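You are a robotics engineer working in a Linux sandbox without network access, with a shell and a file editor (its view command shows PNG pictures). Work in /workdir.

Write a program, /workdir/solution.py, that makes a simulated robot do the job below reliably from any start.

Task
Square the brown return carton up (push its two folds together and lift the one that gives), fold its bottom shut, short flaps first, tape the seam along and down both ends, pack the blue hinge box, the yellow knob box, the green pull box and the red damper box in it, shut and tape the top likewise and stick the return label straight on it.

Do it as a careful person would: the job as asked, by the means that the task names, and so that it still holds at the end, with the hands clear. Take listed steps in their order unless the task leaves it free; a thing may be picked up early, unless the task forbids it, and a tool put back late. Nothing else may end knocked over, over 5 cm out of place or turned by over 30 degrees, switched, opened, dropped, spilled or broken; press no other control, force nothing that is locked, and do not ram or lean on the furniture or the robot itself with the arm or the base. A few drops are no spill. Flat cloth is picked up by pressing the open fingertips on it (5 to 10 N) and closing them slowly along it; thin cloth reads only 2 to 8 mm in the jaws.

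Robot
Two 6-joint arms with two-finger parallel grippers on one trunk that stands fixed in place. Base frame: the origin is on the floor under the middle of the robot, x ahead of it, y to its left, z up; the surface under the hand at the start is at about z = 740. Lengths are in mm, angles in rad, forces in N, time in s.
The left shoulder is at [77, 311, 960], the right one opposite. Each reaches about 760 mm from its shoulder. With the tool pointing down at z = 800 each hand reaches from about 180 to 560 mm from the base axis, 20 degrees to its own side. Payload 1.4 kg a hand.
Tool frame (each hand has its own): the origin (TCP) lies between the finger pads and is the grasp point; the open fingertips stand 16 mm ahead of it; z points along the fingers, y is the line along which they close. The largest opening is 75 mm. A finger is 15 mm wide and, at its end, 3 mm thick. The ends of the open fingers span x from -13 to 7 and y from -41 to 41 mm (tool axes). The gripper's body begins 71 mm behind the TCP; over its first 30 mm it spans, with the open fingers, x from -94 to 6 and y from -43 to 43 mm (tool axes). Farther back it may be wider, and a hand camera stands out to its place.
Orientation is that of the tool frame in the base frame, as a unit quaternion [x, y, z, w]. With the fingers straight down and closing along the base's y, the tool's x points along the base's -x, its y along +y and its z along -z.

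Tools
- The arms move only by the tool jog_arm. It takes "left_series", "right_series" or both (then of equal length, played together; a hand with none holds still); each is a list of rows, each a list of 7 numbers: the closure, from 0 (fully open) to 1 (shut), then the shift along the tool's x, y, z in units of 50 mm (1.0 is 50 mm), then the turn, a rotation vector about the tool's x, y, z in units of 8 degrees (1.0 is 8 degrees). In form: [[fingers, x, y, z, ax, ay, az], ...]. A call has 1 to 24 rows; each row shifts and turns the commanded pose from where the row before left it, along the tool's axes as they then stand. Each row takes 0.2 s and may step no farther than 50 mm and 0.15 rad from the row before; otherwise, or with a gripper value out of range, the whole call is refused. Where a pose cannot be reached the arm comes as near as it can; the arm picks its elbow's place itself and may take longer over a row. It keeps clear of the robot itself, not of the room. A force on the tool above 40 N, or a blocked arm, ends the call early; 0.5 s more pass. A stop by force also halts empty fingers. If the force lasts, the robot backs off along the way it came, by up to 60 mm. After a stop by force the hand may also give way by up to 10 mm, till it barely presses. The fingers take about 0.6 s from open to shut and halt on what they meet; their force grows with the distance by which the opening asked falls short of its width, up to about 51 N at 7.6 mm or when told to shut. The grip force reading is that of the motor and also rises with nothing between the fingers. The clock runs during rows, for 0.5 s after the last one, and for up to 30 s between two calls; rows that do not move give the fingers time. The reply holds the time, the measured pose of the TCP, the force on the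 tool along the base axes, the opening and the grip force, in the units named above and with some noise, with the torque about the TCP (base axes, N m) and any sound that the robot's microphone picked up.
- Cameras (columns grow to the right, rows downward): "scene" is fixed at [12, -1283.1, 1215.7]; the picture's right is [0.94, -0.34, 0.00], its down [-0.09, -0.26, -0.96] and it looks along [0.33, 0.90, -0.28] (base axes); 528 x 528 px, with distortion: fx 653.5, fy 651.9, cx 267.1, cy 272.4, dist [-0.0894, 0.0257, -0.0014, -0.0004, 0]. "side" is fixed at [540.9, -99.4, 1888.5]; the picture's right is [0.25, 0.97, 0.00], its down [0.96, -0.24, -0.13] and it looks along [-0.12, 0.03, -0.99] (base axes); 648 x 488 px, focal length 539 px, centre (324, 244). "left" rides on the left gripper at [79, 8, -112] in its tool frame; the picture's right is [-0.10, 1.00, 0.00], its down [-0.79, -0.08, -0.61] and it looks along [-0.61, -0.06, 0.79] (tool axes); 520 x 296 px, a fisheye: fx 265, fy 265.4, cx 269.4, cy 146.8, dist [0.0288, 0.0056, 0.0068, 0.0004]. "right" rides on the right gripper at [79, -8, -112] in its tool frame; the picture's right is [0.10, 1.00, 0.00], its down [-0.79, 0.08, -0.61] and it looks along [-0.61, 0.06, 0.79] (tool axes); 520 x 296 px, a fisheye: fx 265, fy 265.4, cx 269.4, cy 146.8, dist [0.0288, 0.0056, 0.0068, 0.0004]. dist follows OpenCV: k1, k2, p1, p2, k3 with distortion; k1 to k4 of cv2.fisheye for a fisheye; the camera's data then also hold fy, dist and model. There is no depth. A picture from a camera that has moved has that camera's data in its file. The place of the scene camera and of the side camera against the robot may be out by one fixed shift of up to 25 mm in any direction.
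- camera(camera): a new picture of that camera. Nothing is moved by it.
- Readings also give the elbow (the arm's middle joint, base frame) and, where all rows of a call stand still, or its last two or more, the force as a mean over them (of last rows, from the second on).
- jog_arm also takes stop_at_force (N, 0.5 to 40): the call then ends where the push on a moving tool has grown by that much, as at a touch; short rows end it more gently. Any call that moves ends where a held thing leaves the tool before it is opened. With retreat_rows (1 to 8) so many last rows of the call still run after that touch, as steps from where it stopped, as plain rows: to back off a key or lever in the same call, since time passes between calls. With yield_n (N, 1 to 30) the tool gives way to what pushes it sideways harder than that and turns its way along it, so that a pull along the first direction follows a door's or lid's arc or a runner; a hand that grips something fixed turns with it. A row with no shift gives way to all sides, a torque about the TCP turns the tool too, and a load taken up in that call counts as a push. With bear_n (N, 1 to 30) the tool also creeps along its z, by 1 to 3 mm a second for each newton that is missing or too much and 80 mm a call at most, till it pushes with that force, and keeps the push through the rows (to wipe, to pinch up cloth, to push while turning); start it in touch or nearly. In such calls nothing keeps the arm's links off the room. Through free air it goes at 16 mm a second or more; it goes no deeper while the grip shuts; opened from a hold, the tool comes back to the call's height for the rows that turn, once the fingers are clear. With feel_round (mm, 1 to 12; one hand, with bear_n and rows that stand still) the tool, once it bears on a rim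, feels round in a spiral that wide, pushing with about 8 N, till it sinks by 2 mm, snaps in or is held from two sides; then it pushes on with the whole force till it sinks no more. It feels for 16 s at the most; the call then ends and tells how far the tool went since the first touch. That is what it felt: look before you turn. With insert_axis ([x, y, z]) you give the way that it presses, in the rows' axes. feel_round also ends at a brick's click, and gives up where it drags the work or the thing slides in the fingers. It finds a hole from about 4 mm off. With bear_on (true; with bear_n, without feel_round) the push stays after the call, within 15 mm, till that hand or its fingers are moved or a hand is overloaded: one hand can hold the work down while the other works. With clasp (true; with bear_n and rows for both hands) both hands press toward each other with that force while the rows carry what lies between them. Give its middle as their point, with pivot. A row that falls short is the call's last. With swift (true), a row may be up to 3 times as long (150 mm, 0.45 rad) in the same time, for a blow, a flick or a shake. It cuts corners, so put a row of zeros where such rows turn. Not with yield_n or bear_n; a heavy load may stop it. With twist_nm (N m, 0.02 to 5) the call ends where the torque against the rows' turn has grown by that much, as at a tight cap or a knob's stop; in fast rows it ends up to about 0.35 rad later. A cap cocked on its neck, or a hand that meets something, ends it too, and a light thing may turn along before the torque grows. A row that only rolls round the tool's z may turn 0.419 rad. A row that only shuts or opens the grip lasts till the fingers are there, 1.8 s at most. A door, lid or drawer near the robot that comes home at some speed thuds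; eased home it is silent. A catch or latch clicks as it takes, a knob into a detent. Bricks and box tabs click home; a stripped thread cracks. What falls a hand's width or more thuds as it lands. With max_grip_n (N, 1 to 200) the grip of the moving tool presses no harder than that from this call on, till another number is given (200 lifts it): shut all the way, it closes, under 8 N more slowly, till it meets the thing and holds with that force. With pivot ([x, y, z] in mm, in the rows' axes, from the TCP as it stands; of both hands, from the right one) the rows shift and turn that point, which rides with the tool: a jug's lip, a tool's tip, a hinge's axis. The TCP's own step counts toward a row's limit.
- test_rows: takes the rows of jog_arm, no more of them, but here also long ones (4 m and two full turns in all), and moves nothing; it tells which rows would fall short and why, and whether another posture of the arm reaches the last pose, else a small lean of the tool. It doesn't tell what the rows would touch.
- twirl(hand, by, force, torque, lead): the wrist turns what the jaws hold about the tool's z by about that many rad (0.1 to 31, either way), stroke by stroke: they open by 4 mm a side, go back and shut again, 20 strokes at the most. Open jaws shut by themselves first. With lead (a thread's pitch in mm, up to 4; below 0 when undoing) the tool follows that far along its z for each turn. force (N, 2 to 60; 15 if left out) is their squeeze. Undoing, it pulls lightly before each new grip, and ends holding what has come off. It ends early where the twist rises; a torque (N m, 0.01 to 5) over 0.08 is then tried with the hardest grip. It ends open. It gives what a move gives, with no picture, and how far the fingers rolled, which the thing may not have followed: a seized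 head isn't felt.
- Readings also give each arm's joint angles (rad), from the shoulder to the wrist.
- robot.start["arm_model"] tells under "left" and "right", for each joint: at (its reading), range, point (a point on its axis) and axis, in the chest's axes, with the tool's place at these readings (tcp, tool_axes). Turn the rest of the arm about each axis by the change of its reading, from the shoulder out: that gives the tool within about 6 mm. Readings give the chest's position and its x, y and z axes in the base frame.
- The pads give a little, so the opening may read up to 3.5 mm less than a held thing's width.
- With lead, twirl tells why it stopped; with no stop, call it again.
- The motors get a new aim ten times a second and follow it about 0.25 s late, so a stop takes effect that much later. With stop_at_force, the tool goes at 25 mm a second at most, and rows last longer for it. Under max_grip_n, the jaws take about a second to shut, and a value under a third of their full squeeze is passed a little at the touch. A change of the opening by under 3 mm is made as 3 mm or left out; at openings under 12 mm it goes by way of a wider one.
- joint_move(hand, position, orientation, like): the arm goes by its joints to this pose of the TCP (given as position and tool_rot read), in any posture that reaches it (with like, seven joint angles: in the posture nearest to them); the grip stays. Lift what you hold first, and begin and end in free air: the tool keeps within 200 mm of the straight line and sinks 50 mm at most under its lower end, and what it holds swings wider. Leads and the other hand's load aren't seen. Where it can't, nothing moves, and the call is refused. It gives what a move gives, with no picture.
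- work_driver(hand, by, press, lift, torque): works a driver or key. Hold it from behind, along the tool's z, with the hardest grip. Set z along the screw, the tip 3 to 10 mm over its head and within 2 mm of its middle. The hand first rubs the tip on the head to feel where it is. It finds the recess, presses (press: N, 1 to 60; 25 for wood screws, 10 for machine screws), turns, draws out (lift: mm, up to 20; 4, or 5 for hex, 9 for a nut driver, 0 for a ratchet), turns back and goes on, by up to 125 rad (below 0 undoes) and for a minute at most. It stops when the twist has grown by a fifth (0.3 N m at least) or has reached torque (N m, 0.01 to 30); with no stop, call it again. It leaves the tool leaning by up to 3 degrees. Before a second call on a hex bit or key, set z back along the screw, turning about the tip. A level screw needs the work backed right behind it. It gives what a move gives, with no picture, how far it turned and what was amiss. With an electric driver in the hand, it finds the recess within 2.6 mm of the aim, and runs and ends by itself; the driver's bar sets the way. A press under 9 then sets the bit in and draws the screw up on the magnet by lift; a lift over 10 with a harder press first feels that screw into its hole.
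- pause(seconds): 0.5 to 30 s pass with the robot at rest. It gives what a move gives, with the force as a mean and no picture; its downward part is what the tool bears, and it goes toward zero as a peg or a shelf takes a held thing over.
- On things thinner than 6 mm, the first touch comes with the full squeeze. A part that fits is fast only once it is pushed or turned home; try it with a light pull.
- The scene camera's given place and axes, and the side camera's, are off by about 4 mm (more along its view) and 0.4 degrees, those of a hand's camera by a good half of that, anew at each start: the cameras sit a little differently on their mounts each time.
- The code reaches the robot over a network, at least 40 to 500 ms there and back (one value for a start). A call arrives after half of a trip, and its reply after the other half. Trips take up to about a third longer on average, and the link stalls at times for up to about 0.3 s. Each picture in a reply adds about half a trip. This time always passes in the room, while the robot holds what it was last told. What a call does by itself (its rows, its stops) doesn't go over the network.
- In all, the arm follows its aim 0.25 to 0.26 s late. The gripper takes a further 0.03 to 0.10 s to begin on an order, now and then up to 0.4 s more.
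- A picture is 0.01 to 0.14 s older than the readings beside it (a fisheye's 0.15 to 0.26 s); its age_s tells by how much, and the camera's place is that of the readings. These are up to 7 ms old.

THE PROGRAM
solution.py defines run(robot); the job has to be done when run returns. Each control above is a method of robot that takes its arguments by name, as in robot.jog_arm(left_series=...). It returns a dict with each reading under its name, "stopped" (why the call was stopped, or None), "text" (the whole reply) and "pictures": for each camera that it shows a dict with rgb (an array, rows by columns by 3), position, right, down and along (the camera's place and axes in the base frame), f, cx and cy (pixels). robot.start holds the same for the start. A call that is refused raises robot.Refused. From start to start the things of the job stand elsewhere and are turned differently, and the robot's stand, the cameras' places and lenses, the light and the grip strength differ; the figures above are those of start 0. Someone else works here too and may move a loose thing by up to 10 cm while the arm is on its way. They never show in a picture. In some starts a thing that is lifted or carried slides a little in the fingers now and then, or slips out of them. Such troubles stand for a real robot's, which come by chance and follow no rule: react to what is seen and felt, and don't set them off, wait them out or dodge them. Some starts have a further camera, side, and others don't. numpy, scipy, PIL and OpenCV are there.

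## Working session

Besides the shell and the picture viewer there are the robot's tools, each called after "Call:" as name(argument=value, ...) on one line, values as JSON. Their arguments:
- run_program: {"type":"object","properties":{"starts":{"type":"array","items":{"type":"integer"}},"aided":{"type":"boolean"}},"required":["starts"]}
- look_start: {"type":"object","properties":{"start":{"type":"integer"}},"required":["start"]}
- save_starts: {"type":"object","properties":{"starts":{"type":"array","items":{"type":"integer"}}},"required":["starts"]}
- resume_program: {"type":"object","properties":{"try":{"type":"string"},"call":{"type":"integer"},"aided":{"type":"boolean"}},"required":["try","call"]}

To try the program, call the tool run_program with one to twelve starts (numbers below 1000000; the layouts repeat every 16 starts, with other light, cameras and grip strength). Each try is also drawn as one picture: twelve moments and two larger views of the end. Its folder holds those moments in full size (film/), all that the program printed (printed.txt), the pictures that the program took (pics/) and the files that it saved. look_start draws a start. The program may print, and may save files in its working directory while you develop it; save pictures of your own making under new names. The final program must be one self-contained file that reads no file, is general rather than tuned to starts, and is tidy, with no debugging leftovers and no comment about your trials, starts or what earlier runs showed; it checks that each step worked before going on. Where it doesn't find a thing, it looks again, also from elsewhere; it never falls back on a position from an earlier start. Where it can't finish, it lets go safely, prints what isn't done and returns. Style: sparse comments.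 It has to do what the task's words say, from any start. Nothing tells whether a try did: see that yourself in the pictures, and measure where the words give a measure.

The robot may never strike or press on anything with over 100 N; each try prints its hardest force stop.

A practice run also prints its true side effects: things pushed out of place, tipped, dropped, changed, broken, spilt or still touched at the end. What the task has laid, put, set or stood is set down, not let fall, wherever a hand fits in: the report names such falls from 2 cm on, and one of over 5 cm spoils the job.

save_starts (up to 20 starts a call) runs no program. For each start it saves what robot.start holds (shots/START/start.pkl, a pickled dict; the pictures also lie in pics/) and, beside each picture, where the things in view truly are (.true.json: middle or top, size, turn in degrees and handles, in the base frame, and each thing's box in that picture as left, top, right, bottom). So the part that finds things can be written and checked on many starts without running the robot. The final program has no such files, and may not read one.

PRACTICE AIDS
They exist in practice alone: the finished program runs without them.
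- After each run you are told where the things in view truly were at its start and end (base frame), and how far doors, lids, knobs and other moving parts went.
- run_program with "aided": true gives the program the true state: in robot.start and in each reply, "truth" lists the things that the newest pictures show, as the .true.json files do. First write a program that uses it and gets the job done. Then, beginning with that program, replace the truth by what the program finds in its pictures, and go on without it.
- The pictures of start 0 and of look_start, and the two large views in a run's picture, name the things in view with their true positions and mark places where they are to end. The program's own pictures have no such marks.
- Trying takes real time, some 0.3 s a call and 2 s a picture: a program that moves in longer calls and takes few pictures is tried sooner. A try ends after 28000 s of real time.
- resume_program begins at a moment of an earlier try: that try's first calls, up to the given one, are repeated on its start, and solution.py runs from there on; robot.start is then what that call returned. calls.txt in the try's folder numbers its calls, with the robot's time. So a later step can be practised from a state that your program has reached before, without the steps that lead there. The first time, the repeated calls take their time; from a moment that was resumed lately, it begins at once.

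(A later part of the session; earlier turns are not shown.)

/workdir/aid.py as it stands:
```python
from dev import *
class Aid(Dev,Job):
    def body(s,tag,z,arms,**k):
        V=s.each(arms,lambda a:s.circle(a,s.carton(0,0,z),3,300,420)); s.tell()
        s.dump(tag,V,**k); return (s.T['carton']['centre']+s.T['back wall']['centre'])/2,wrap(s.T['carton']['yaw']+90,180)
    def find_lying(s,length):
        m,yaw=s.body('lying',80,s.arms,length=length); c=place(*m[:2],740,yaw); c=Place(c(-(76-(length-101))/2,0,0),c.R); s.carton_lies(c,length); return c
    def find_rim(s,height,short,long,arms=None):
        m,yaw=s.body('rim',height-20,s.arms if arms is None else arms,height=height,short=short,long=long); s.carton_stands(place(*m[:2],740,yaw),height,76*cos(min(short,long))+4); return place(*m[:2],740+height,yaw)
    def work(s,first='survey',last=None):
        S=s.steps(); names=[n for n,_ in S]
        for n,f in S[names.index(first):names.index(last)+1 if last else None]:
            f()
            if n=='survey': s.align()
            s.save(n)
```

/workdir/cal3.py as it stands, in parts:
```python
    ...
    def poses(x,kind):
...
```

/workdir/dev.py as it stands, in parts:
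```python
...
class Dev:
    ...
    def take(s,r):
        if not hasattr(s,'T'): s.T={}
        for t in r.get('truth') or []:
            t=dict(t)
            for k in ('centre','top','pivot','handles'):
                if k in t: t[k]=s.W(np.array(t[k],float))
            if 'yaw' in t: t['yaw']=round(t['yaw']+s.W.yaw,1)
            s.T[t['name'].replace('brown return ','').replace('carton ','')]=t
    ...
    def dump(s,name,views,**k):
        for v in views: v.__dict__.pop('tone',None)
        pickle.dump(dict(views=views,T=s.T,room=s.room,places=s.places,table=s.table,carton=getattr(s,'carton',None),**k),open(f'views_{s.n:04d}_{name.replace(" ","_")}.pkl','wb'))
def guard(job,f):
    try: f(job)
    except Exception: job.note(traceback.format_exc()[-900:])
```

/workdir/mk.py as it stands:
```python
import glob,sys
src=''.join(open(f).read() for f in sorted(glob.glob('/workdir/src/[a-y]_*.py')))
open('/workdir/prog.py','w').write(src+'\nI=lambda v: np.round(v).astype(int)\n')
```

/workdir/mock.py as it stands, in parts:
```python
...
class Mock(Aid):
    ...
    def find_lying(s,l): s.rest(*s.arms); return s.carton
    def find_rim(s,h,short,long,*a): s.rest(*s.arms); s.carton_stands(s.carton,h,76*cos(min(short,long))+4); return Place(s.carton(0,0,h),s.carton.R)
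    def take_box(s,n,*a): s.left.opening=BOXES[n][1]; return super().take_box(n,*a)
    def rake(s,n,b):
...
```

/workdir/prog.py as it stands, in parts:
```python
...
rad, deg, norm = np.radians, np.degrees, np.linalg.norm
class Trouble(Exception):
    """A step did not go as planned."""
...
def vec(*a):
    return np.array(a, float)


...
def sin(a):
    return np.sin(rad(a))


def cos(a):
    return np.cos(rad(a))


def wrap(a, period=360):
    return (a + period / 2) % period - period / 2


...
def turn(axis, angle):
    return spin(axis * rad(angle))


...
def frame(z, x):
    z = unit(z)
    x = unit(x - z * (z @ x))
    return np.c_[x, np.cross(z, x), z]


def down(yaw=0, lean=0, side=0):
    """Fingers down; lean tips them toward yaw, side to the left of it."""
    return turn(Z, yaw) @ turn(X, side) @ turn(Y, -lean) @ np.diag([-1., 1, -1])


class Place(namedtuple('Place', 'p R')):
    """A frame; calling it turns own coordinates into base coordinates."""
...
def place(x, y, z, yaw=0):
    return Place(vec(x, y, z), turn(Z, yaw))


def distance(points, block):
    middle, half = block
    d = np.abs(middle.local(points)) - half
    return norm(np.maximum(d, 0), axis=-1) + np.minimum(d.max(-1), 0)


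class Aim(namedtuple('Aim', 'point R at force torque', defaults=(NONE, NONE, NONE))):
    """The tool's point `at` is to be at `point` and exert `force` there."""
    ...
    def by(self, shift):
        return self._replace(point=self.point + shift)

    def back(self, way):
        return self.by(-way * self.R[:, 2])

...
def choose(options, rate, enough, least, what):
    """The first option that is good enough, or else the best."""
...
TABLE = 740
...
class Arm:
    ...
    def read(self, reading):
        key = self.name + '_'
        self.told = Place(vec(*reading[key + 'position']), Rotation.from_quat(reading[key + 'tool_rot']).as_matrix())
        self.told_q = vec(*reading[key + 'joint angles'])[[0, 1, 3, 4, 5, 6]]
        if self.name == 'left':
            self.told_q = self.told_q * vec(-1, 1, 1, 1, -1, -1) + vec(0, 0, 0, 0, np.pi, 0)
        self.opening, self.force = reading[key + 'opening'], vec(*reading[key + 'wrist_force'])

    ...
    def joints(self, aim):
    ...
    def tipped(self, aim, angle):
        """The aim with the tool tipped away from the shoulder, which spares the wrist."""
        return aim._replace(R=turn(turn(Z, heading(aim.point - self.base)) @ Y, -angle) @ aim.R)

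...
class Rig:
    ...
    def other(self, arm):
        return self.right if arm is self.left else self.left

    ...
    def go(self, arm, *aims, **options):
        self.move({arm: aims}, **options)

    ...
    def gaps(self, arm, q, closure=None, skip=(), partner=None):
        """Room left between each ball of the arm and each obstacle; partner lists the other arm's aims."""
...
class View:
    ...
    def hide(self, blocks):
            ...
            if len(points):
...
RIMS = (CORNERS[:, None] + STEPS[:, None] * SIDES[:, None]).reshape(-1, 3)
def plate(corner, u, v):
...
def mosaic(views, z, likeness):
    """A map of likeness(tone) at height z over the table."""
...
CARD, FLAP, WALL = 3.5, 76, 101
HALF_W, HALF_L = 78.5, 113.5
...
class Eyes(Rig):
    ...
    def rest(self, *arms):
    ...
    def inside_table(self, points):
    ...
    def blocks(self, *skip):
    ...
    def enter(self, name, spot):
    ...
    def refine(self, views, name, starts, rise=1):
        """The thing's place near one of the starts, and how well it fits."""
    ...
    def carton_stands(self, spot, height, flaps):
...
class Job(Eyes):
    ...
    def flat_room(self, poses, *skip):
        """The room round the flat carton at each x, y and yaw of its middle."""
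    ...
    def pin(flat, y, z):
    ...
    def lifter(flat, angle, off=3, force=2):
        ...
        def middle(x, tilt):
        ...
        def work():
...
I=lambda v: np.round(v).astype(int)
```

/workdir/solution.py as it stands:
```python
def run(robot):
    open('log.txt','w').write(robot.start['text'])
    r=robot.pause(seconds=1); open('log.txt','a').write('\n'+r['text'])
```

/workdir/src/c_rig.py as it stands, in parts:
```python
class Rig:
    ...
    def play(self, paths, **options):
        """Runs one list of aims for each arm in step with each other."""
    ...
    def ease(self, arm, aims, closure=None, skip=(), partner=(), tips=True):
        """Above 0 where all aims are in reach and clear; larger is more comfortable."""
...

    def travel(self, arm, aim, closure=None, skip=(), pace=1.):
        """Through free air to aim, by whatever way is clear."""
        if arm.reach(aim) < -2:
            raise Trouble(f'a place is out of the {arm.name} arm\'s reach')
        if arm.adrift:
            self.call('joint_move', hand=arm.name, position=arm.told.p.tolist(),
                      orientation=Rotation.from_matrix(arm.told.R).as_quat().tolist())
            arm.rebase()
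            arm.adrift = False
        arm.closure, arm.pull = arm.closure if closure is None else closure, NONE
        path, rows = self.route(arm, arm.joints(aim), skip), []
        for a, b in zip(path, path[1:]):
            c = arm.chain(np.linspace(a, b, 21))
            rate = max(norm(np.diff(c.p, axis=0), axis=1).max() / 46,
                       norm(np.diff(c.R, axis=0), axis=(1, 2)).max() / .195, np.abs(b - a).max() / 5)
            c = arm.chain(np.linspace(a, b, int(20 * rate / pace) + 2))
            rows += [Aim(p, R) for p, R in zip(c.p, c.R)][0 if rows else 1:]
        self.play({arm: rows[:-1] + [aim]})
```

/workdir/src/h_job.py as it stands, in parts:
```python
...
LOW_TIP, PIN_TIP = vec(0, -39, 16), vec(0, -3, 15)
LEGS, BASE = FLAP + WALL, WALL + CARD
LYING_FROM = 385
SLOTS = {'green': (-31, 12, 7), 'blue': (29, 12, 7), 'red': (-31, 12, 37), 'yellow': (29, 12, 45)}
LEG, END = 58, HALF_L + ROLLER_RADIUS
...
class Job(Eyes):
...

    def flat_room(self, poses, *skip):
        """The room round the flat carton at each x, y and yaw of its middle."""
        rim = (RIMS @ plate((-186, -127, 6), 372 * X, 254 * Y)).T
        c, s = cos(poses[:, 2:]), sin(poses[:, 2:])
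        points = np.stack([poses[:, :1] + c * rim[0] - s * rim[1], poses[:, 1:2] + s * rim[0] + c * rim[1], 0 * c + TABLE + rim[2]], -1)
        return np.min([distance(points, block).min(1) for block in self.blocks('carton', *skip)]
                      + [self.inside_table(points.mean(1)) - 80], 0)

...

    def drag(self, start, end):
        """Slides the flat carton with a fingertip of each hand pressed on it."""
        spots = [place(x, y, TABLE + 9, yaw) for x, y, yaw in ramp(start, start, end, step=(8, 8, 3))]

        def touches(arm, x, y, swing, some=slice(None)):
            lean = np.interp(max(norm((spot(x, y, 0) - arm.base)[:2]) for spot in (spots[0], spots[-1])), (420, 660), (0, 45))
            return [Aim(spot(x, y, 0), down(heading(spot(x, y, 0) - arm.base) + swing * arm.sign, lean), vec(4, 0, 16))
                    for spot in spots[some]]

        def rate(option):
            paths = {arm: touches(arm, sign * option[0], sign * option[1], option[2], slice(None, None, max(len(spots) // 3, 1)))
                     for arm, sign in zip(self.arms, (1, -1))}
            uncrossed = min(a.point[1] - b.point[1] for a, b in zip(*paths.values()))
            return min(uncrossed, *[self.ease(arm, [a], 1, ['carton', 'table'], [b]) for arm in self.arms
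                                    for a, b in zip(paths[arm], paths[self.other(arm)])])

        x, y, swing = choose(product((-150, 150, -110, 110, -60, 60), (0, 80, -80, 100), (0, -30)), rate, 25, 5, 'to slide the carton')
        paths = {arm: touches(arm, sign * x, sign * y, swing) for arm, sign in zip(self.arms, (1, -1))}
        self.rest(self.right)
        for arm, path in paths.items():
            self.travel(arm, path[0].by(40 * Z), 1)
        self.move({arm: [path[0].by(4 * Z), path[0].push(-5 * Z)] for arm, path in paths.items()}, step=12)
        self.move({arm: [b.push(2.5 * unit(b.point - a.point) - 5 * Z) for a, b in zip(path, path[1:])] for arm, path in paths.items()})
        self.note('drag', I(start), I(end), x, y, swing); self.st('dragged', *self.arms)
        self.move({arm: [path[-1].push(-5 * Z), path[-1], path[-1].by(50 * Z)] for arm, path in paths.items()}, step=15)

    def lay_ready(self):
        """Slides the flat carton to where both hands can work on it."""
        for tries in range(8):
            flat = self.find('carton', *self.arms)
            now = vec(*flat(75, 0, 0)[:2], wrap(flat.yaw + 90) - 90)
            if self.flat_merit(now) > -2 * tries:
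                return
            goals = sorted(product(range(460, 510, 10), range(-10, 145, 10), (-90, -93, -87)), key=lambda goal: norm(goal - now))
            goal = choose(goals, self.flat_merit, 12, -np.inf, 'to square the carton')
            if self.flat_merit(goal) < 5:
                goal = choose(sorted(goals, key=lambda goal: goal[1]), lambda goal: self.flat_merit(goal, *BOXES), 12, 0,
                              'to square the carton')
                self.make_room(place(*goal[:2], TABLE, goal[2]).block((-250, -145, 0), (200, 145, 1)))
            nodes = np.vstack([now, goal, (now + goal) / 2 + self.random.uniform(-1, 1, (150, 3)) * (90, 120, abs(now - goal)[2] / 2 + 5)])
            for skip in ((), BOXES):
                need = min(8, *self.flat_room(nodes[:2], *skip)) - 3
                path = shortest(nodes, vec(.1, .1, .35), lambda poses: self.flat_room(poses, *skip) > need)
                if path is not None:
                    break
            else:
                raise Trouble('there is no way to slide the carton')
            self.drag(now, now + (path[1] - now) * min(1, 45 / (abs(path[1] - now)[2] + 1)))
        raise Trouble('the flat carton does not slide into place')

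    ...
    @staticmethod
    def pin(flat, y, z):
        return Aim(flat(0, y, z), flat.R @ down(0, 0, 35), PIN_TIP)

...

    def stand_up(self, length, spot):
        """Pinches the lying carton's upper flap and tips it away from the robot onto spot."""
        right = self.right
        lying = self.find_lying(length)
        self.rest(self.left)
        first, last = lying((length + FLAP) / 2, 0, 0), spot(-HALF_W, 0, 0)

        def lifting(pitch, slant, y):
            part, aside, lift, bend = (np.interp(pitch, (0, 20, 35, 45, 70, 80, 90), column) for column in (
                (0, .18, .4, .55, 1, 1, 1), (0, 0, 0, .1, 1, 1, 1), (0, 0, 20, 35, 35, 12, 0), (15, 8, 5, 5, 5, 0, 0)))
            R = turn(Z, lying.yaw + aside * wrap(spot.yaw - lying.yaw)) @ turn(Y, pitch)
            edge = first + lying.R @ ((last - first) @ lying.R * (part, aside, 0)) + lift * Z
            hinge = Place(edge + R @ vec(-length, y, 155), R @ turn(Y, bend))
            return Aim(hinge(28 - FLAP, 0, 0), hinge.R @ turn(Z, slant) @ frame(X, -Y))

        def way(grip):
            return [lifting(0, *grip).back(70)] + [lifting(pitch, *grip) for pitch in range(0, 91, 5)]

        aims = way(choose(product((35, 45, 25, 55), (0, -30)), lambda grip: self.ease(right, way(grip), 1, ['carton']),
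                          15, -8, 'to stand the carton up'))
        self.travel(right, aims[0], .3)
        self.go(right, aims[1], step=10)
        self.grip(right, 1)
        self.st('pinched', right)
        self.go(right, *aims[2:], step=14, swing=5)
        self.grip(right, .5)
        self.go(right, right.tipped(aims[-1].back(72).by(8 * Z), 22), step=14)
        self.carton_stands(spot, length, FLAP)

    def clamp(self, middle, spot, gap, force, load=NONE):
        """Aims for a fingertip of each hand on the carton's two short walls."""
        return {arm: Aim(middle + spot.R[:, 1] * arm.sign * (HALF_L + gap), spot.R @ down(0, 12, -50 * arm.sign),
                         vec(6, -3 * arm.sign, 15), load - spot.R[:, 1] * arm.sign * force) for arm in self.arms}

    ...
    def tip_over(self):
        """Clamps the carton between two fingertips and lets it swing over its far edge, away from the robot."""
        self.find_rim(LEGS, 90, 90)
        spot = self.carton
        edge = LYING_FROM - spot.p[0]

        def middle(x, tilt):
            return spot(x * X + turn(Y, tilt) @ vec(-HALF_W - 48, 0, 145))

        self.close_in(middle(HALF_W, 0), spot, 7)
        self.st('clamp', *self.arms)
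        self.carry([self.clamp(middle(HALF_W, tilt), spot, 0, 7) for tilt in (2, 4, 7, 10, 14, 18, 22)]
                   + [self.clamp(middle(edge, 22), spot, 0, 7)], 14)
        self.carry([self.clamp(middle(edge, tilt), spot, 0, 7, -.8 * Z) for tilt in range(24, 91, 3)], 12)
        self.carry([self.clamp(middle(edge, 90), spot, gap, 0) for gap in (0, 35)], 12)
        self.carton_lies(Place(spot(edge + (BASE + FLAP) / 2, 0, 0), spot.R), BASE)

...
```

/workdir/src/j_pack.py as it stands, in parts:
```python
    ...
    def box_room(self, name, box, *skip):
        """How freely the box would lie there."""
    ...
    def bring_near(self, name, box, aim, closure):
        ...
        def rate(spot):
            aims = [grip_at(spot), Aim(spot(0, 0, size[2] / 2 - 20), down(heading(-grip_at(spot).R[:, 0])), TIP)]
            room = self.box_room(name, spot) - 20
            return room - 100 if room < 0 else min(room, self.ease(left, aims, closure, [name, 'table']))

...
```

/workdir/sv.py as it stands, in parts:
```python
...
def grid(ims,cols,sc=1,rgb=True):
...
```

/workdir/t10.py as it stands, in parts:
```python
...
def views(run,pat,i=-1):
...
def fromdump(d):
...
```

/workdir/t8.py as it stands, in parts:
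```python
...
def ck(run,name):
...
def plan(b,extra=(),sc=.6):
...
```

```bash
cd /workdir && python3 - <<'E'
def sub(f,a,b,n=1):
    s=open(f).read(); assert s.count(a)>=1,(f,a); open(f,'w').write(s.replace(a,b,n))
sub('src/c_rig.py','''    def travel(self, arm, aim, closure=None, skip=(), pace=1.):''','''    def travel(self, arm, aim, closure=None, skip=(), pace=1., tries=3):''')
sub('src/c_rig.py','''        self.play({arm: rows[:-1] + [aim]})
''','''        try:
            self.play({arm: rows[:-1] + [aim]})
        except Trouble as trouble:
            if isinstance(trouble, Miss) or tries == 1 or norm(arm.force) > 15:
                raise
            self.travel(arm, aim, closure, skip, pace / 2, tries - 1)
''')
E
python3 mk.py; rm runs/080_start24/ck_survey.pkl; cat > t11.py <<'E'
from t10 import *
b=ck('080_start26','parked'); s=b
def parts(pose,*skip):
    x,y,yaw=pose; middle = place(x, y, TABLE + 6, yaw)
    left_fold = middle([(-190, side, 0) for side in range(-125, 126, 25)])
    beside = min(distance(left_fold, block).min() for block in s.blocks('carton', *skip))
    flat = Place(middle(-75, 0, -6), middle.R); lifter = s.lifter(flat, 0, 0).by(30 * flat.R[:, 0])
    return I([beside-40,s.flat_room(vec(pose), *skip)[0] + 10, s.inside_table(flat(0, -127, 0)) - 20,s.ease(s.right, [lifter], 0, ['carton', 'table', *skip]) + 5,s.ease(s.left, [s.pin(flat, -142, 0)], 1, ['carton', 'table', *skip]) + 5])
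for x in (460,490):
  for y in (-10,10,30,50): print(x,y,parts((x,y,-90)))
cv2.imwrite('v/a.png',plan(b))
E
rm -f v/a.png; python3 t11.py
```

```text
460 -10 [-30 -23 117  58  28]
460 10 [-27 -21 117  59  28]
460 30 [-25 -18 117  63  28]
460 50 [-39 -16 117  72  28]
490 -10 [-55 -49 147  69  54]
490 10 [-53 -46 147  71  54]
490 30 [-46 -44 147  74  54]
490 50 [-36 -42 147  82  54]
```

View /workdir/v/a.png

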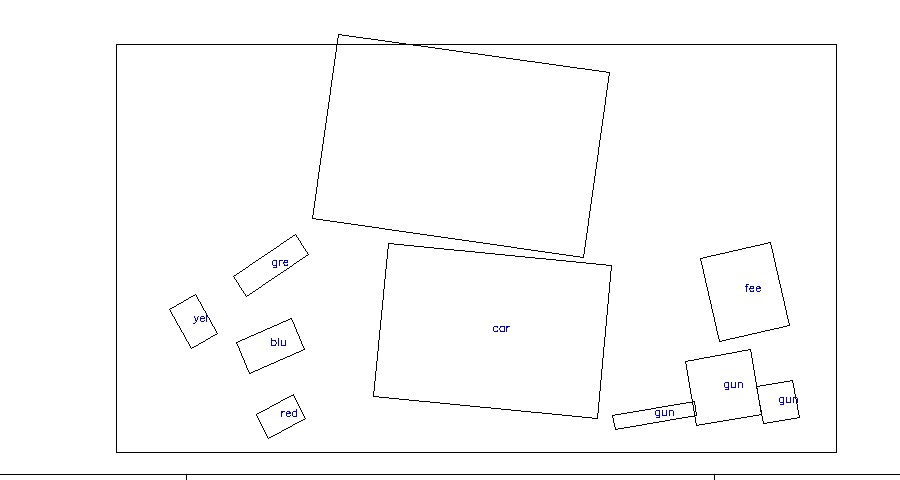

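```bash
cd /workdir && cat > t11.py <<'E'
from t10 import *
ims=[]
for st in (26,28,24):
    d=views(f'080_start{st}','survey'); b=fromdump(d); V=d['views']
    for v in V: v.hide([])
    rgb=np.dstack([mosaic(V,0,lambda t,i=i:np.exp((t@np.linalg.inv(TONES))[...,i])*150) for i in range(3)])
    D=distance(GRID+746*Z,b.room['card'][0]); rgb[np.abs(D)<2.5]=(255,0,0)
    ims.append(rgb[20:230,90:340][::-1,::-1]); m,h=b.room['card'][0]; print(I(m.p),I(m.R[:,2]*100),I(h))
sv.grid(ims,3,1.6)
E
rm -f v/a.png; python3 t11.py
```

```text
[708 -17 828] [ 85 -12 -51] [176 228  76]
[907  50 825] [ 86   1 -52] [175 224  76]
[783  40 829] [ 86   1 -51] [177 228  76]
```

View /workdir/v/a.png

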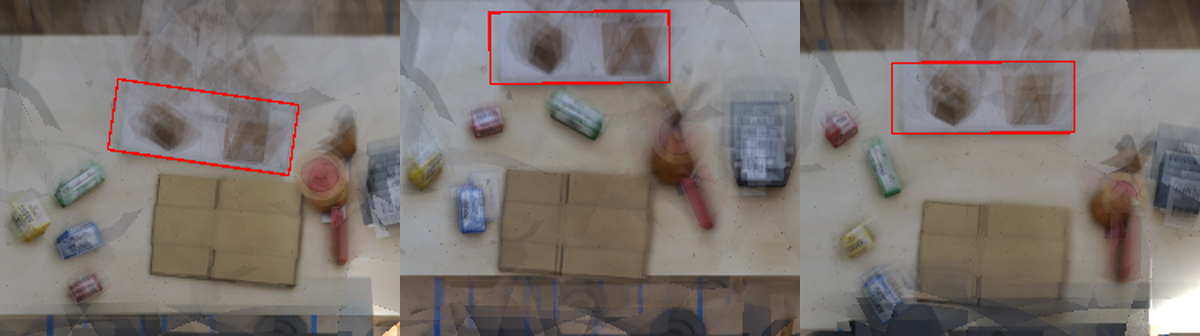

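```bash
cd /workdir && cat > t11.py <<'E'
from t10 import *
b=ck('080_start26','parked'); s=b
for k in [*BOXES,'card','gun','feeder']: del b.room[k]
def lifting(lying,length,slant,y):
    hinge=Place(lying((length+FLAP)/2,0,0)+lying.R@vec(-length,y,155),lying.R@turn(Y,15))
    return Aim(hinge(28 - FLAP, 0, 0), hinge.R @ turn(Z, slant) @ frame(X, -Y))
def parts(pose):
    x,y,yaw=pose; middle = place(x, y, TABLE + 6, yaw)
    flat = Place(middle(-75, 0, -6), middle.R); sk=['carton','table']
    lying=place(*flat.p, flat.yaw + 90)
    pin=s.pin(flat,-119,4); lean=pin._replace(R=turn(flat.R[:,1],-25)@pin.R)
    return I([*[s.ease(s.right,[s.lifter(flat,a)],0,sk) for a in (0,60,135)],*[s.ease(s.left,[a],1,sk) for a in (s.pin(flat,-142,0),lean)],
       max(s.ease(s.right,[(a:=lifting(lying,LEGS,sl,yy)),a.back(70)],1,sk) for sl in (25,35,45,55,65) for yy in (0,-30))])
for x in (370,390,410,430,450,490,530):
  print(x,*[parts((x,y,-94)) for y in (-70,-20,60,150)])
E
python3 t11.py
```

```text
370 [-13  49  79 -37 -16  26] [-13  77  79 -37 -16  26] [-13  88  79 -37 -16  26] [ -13   91   79 -103 -112   26]
390 [  7  67  85 -27   2  32] [  7  84  85 -27   2  32] [  7  95  85 -27   2  32] [   7   97   85 -101 -108   31]
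410 [27 79 95 -8 13 38] [27 83 95 -8 13 38] [27 93 95 -8 13 38] [  27  104   95   -8 -103   36]
430 [47 78 94  2 28 41] [ 47  82 100   2  28  41] [ 47  92 107   2  20  41] [ 47 102  84   2   2  41]
450 [67 78 92 17 45 47] [67 82 98 17 45 47] [ 67  90 106  17  27  47] [ 67 101  70  16  11  49]
490 [77 78 90 52 81 57] [77 81 95 52 67 67] [ 82  88 103  52  43  67] [90 97 28 31 29 66]
530 [ 77  78  88  90 100  64] [77 80 93 90 82 77] [81 87 70 73 60 78] [  88   95 -108   47   48   82]
```

```bash
cd /workdir && python3 - <<'E'
def sub(f,a,b,n=1):
    s=open(f).read(); assert s.count(a)>=1,(f,a); open(f,'w').write(s.replace(a,b,n))
s=open('src/h_job.py').read()
a=s.index('    def flat_room('); b=s.index('    def drag(')
s=s[:a]+'''    def flat_room(self, poses, *skip, beside=0):
        """The room round the flat carton at each x, y and yaw of its middle, with some more beside its left fold."""
        rim = (RIMS @ plate((-186 - beside, -127, 6), (372 + beside) * X, 254 * Y)).T
        c, s = cos(poses[:, 2:]), sin(poses[:, 2:])
        points = np.stack([poses[:, :1] + c * rim[0] - s * rim[1], poses[:, 1:2] + s * rim[0] + c * rim[1], 0 * c + TABLE + rim[2]], -1)
        return np.min([distance(points, block).min(1) for block in self.blocks('carton', *skip)]
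                      + [self.inside_table(points.mean(1)) - 80], 0)

    def flat_merit(self, pose, *skip):
        """Above 0 where the carton can be squared; larger is better."""
        x, y, yaw = pose
        middle = place(x, y, TABLE, yaw)
        flat = Place(middle(-75, 0, 0), middle.R)
        merit = min(520 - x, y + 60, 150 - y, 2 * (15 - abs(yaw + 90)), self.flat_room(vec(pose), *skip, beside=50)[0] + 6,
                    self.inside_table(flat(0, -127, 0)) - 20)
        if merit < -15:
            return merit - 100
        return min(merit, self.ease(self.right, [self.lifter(flat, 0, 0).by(30 * flat.R[:, 0])], 0, ['carton', 'table', *skip]) + 5,
                   self.ease(self.left, [self.pin(flat, -142, 0)], 1, ['carton', 'table', *skip]) + 5)

'''+s[b:]
open('src/h_job.py','w').write(s)
sub('src/h_job.py','''            goals = sorted(product(range(460, 510, 10), range(-10, 145, 10), (-90, -93, -87)), key=lambda goal: norm(goal - now))
            goal = choose(goals, self.flat_merit, 12, -np.inf, 'to square the carton')
''','''            goals = sorted(product(range(425, 510, 10), range(-40, 145, 10), range(-99, -80, 3)),
                           key=lambda goal: norm(goal - now) + 4 * abs(goal[2] + 90))
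            goal = choose(goals, self.flat_merit, 15, -np.inf, 'to square the carton')
''')
sub('src/h_job.py','''        edge = LYING_FROM - spot.p[0]
''','''        edge = choose(range(385, 300, -10), lambda x: distance(
            spot([(x - spot.p[0] + BASE + FLAP, y, 0) for y in (-HALF_L, HALF_L)]), self.room['card'][0]).min(),
            15, -np.inf, 'to tip the carton') - spot.p[0]
''')
sub('src/h_job.py','LYING_FROM = 385\n','')
sub('src/j_pack.py',"room = self.box_room(name, spot) - 20","room = self.box_room(name, spot) - 12")
E
python3 mk.py; python3 - <<'E'
from t10 import *
d=views('080_start24','survey'); b=ck('080_start24','parked'); p=b.places['gun']; b.places,b.room=d['places'],d['room']; del b.room['feeder']
b.enter('feeder',b.refine(d['views'],'feeder',[(500,-448,-100)])[0]); b.say=None; del b.say
pickle.dump({k:v for k,v in b.__dict__.items() if k!='robot'},open('runs/080_start24/ck_survey.pkl','wb'))
E
time ./mm parked gun 8 10 12 13 14 15
```

```text
layout 8
layout 10
 square:1180 l/reach -2 [-19 1 176 -38 102 65] l/shoulder -6 7
 find_lying:47 travel left starts in shoulder -6 ball 7
 TROUBLE no room or reach to stand the carton up ['<lambda>', 'stand_up', 'choose']
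layout 12
layout 13
layout 14
layout 15
 pin_flat:1148 l/robot -9 8
 pin_flat:1149 l/robot -9 8
 pin_flat:1150 l/robot -9 8
 fold_long:1310 l/reach -1 [-22 54 22 76 133 51]
 fold_long:1338 l/reach -9 [-25 57 14 83 128 51]
 find_rim:48 l/reach -3 [-21 53 20 82 126 48]
real	0m16.847s
user	0m32.273s
sys	0m0.255s
```

```bash
cd /workdir && python3 - <<'E'
def sub(f,a,b,n=1):
    s=open(f).read(); assert s.count(a)>=1,(f,a); open(f,'w').write(s.replace(a,b,n))
sub('src/h_job.py',"self.ease(self.left, [self.pin(flat, -142, 0)], 1, ['carton', 'table', *skip]) + 5)","self.ease(self.left, [self.pin(flat, -142, 0), self.pin(flat, -119, 0, 25)], 1, ['carton', 'table', *skip]))")
sub('src/h_job.py','''    def pin(flat, y, z):
        return Aim(flat(0, y, z), flat.R @ down(0, 0, 35), PIN_TIP)''','''    def pin(flat, y, z, lean=0):
        return Aim(flat(0, y, z), flat.R @ turn(Y, -lean) @ down(0, 0, 35), PIN_TIP)''')
E
python3 mk.py; V=2 ./mm parked stood 10 | grep -vE "gun|park"; cat > t11.py <<'E'
from t10 import *
b=ck('080_start26','parked'); s=b
def parts(pose,*skip):
    x,y,yaw=pose; middle = place(x, y, TABLE, yaw)
    flat = Place(middle(-75, 0, 0), middle.R); lifter = s.lifter(flat, 0, 0).by(30 * flat.R[:, 0])
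    return I([s.flat_room(vec(pose), *skip,beside=50)[0] + 6,s.ease(s.right, [lifter], 0, ['carton', 'table', *skip]) + 5,*[s.ease(s.left, [a], 1, ['carton', 'table', *skip]) for a in(s.pin(flat, -142, 0),s.pin(flat,-119,0,25))]])
for x in (425,435,445):
  for yaw in (-93,-99,-104): print(x,yaw,*[parts((x,y,yaw)) for y in (-40,-10,20,50)])
E
python3 t11.py
```

```text
layout 10
 drag [399 -71 -96] [445 140 -96] -110 0 0
 pin free 4.919339833638105
 ledge 2.9196360998855653
 floor -0.0229649525166451
 square:1180 l/reach -1 [-14 3 175 -36 105 69]
425 -93 [ 6 45 -2 20] [ 9 50 -2 20] [ 0 50 -2 20] [ 0 50 -2 20]
425 -99 [14 24  2 30] [18 24  2 30] [ 0 24  2 24] [ 0 24  2 20]
425 -104 [-1  4  6 41] [ 3  4  6 33] [ 0  4  6 24] [ 0  4  6 20]
435 -93 [-3 55  4 28] [ 1 57  4 28] [ 0 60  4 26] [ 0 60  4 23]
435 -99 [ 5 34  9 39] [ 9 34  9 37] [ 0 34  9 25] [ 0 34  9 23]
435 -104 [-9 14 14 50] [-5 14 14 36] [-2 14 14 24] [ 0 14 14 25]
445 -93 [-12  57  12  36] [-8 57 12 36] [-4 62 12 28] [-1 70 12 23]
445 -99 [-3 43 17 48] [ 1 44 17 40] [ 0 44 17 26] [ 0 44 17 23]
445 -104 [-18  23  23  54] [-14  23  23  39] [-10  23  23  27] [-6 23 23 29]
```

```bash
cd /workdir && python3 - <<'E'
def sub(f,a,b,n=1):
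    s=open(f).read(); assert s.count(a)>=1,(f,a); open(f,'w').write(s.replace(a,b,n))
sub('src/h_job.py','''        rim = (RIMS @ plate((-186 - beside, -127, 6), (372 + beside) * X, 254 * Y)).T
        c, s = cos(poses[:, 2:]), sin(poses[:, 2:])
        points = np.stack([poses[:, :1] + c * rim[0] - s * rim[1], poses[:, 1:2] + s * rim[0] + c * rim[1], 0 * c + TABLE + rim[2]], -1)
''','''        face = vec(*product(np.linspace(-186 - beside, 186, 13), np.linspace(-127, 127, 8), [6]))
        points = np.array([place(x, y, TABLE, yaw)(face) for x, y, yaw in poses])
''')
E
python3 mk.py; V=2 ./mm parked stood 10 | grep -vE "gun|park"; ./mm parked gun 0 1 2 3 4 5 6 7 9 10 15
```

```text
layout 10
 drag [399 -71 -96] [435 -10 -99] -150 0 0
 pin free 4.929201822444043
 ledge 2.929366810569377
 floor -0.01875272622862667
layout 0
layout 1
 take_box:1506 l/reach -1 [13 74 22 87 110 97]
layout 2
layout 3
layout 4
layout 5
 put_in:1585 l/reach -2 [-41 39 52 86 92 42]
 put_in:1593 l/reach -2 [-41 39 52 86 92 42]
 put_in:1585 l/reach -2 [-41 39 52 85 92 42]
 put_in:1593 l/reach -2 [-41 39 52 85 92 42]
layout 6
 take_box:1506 l/reach -2 [1 75 22 81 120 84]
layout 7
layout 9
layout 10
 TROUBLE no room or reach to stand the carton up ['<lambda>', 'stand_up', 'choose']
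layout 15
 fold_long:1309 l/reach -1 [-22 54 22 76 133 51]
 fold_long:1337 l/reach -9 [-25 57 14 83 128 51]
 find_rim:48 l/reach -3 [-21 53 20 82 126 48]
```

```bash
cd /workdir
cat > t11.py <<'E'
from mock import *
m=Mock(10); m.work('parked','square'); s=m; right=m.right; lying=m.carton; spot=m.tape_spot; length=LEGS
first, last = lying((length + FLAP) / 2, 0, 0), spot(-HALF_W, 0, 0)
def lifting(pitch, slant, y):
    part, aside, lift, bend = (np.interp(pitch, (0, 20, 35, 45, 70, 80, 90), column) for column in (
        (0, .18, .4, .55, 1, 1, 1), (0, 0, 0, .1, 1, 1, 1), (0, 0, 20, 35, 35, 12, 0), (15, 8, 5, 5, 5, 0, 0)))
    R = turn(Z, lying.yaw + aside * wrap(spot.yaw - lying.yaw)) @ turn(Y, pitch)
    edge = first + lying.R @ ((last - first) @ lying.R * (part, aside, 0)) + lift * Z
    hinge = Place(edge + R @ vec(-length, y, 155), R @ turn(Y, bend))
    return Aim(hinge(28 - FLAP, 0, 0), hinge.R @ turn(Z, slant) @ frame(X, -Y))
print(lying.p,lying.yaw,spot.p)
for g in ((35,0),(55,0),(45,-30)):
    print(g,[round(s.ease(right,[a],1,['carton'])) for a in [lifting(0,*g).back(70)]+[lifting(p,*g) for p in range(0,91,10)]])
names=[k for k,b in s.room.items() for _ in b]
for p in (0,30,60,90):
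    a=lifting(p,35,0); q=right.joints(a); G=s.gaps(right,q,1,partner=()); print(p,I(a.point),I(deg(q)),{n:(round(v),i) for n,v,i in zip(names,G.min(0),G.argmin(0).tolist()) if v<30 and n!='carton'})
E
python3 t11.py
```

```text
[450.7  63.5 740. ] -9.0 [445. -85. 740.]
(35, 0) [45, 54, 99, 111, 125, 138, 112, 85, 50, 42, -108]
(55, 0) [21, 33, 68, 91, 109, 130, 113, 80, 58, 55, 23]
(45, -30) [36, 41, 75, 88, 110, 130, 128, 97, 53, 46, -104]
0 [355  79 907] [ 68  34 127 -54 130 -70] {}
30 [ 403   71 1004] [ 57  17 105   0 112 -54] {}
60 [ 435  -38 1049] [ 33  14  83  45  73 -59] {}
90 [521 -78 965] [ 19  64  14  94  56 -73] {}
```

```bash
cd /workdir && sed -i "s/m.work('parked','square')/m.work('parked','tipped')/; s/spot=m.tape_spot; length=LEGS/spot=PACK_SPOT; length=BASE/" t11.py && python3 t11.py
```

```text
[415.4 -87.6 740. ] 5.0 [412.  30. 740.]
(35, 0) [-108, 12, 26, 44, 68, 96, 104, 110, 85, 79, 12]
(55, 0) [-105, -101, 25, 42, 63, 73, 73, 75, 73, 67, 59]
(45, -30) [-110, 0, 19, 38, 61, 83, 92, 92, 90, 84, 63]
0 [355 -93 907] [ 41  17 169 -83  90 -81] {}
30 [401 -89 968] [ 32  -8 141 -13  78 -74] {}
60 [428 -11 987] [ 35  16  94  33  70 -62] {}
90 [488  39 892] [ 32  65  28  71  59 -60] {}
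```

```bash
cd /workdir && python3 - <<'E'
s=open('src/h_job.py').read()
a=s.index('    def stand_up('); b=s.index('    def clamp(')
s=s[:a]+'''    def pinch_flap(self, length, spot):
        """Pinches the lying carton's upper flap; gives the arm and its way to tip the carton onto spot."""
        lying = self.find_lying(length)
        first, last = lying((length + FLAP) / 2, 0, 0), spot(-HALF_W, 0, 0)

        def lifting(pitch, arm, slant, y):
            part, aside, lift, bend = (np.interp(pitch, (0, 20, 35, 45, 70, 80, 90), column) for column in (
                (0, .18, .4, .55, 1, 1, 1), (0, 0, 0, .1, 1, 1, 1), (0, 0, 20, 35, 35, 12, 0), (15, 8, 5, 5, 5, 0, 0)))
            R = turn(Z, lying.yaw + aside * wrap(spot.yaw - lying.yaw)) @ turn(Y, pitch)
            edge = first + lying.R @ ((last - first) @ lying.R * (part, aside, 0)) + lift * Z
            hinge = Place(edge + R @ vec(-length, y * arm.sign, 155), R @ turn(Y, bend))
            return Aim(hinge(28 - FLAP, 0, 0), hinge.R @ turn(Z, -slant * arm.sign) @ frame(X, arm.sign * Y))

        def way(grip):
            return [lifting(0, *grip).back(70)] + [lifting(pitch, *grip) for pitch in range(0, 91, 5)]

        grip = choose(product(self.arms[::-1], (35, 45, 25, 55), (0, 30)), lambda grip: self.ease(grip[0], way(grip), 1, ['carton']),
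                      15, -8, 'to stand the carton up')
        arm, aims = grip[0], way(grip)
        self.rest(self.other(arm))
        self.travel(arm, aims[0], .3)
        self.go(arm, aims[1], step=10)
        self.grip(arm, 1)
        self.st('pinched', arm)
        return arm, aims

    def stand_up(self, length, spot):
        for _ in range(3):
            arm, aims = self.pinch_flap(length, spot)
            if arm.opening > 1.5:
                break
            self.grip(arm, .3)
            self.go(arm, aims[0], step=14)
        else:
            raise Trouble('the carton cannot be got hold of')
        self.go(arm, *aims[2:], step=14, swing=5)
        self.grip(arm, .5)
        self.go(arm, arm.tipped(aims[-1].back(72).by(8 * Z), 22), step=14)
        self.carton_stands(spot, length, FLAP)

'''+s[b:]
open('src/h_job.py','w').write(s)
E
sed -i 's/    def take_box(s,n,\*a):/    def pinch_flap(s,*a):\n        r=super().pinch_flap(*a); r[0].opening=3; return r\n    def take_box(s,n,*a):/' mock.py; python3 mk.py; ./mm parked gun 10; ls runs/0[78]*/views_*{lying,rim,pressed,held}.pkl | sed 's/runs.//; s/views_//' | tr '\n' ' '
```

```text
layout 10
079_start27/0291_lying.pkl 079_start27/0320_rim.pkl 080_start24/0132_held.pkl 080_start26/0134_held.pkl 080_start28/0134_held.pkl 080_start28/0219_lying.pkl 080_start28/0248_rim.pkl 080_start28/0280_rim.pkl 080_start28/0346_rim.pkl 080_start29/0135_held.pkl 080_start29/0219_lying.pkl 080_start29/0248_rim.pkl 080_start29/0280_rim.pkl 080_start30/0134_held.pkl 080_start31/0133_held.pkl 080_start31/0218_lying.pkl 080_start31/0247_rim.pkl 080_start31/0279_rim.pkl 080_start31/0345_rim.pkl 080_start31/0375_rim.pkl 080_start31/0414_held.pkl ls: cannot access 'runs/0[78]*/views_*pressed.pkl': No such file or directory
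```

```bash
cd /workdir && cat > sol_aid.py <<'E'
import sys; sys.path.insert(0,'/workdir')
from aid import *
def main(b): b.take(b.robot.start); b.work()
def run(robot): guard(Aid(robot),main)
E
cp sol_aid.py solution.py; cat > lb <<'E'
#!/bin/bash
# lb run [grep] [tail]: logs without tracebacks' noise
./la ${1:-L} "${2:-.}" 1000 | grep -vE '^ +(File|~|\^|f\(\)|try|def main|self\.|raise|path,|views =|return|\(.long|top =)|Traceback|~~~|\^\^\^' | cut -c1-${W:-170} | awk -v n=${3:-1000} '/^==/{if(c)for(i=(c>n?c-n:0);i<c;i++)print a[i]; c=0; print; next}{a[c++]=$0}END{for(i=(c>n?c-n:0);i<c;i++)print a[i]}'
E
chmod +x lb
```

```text
(no output)
```

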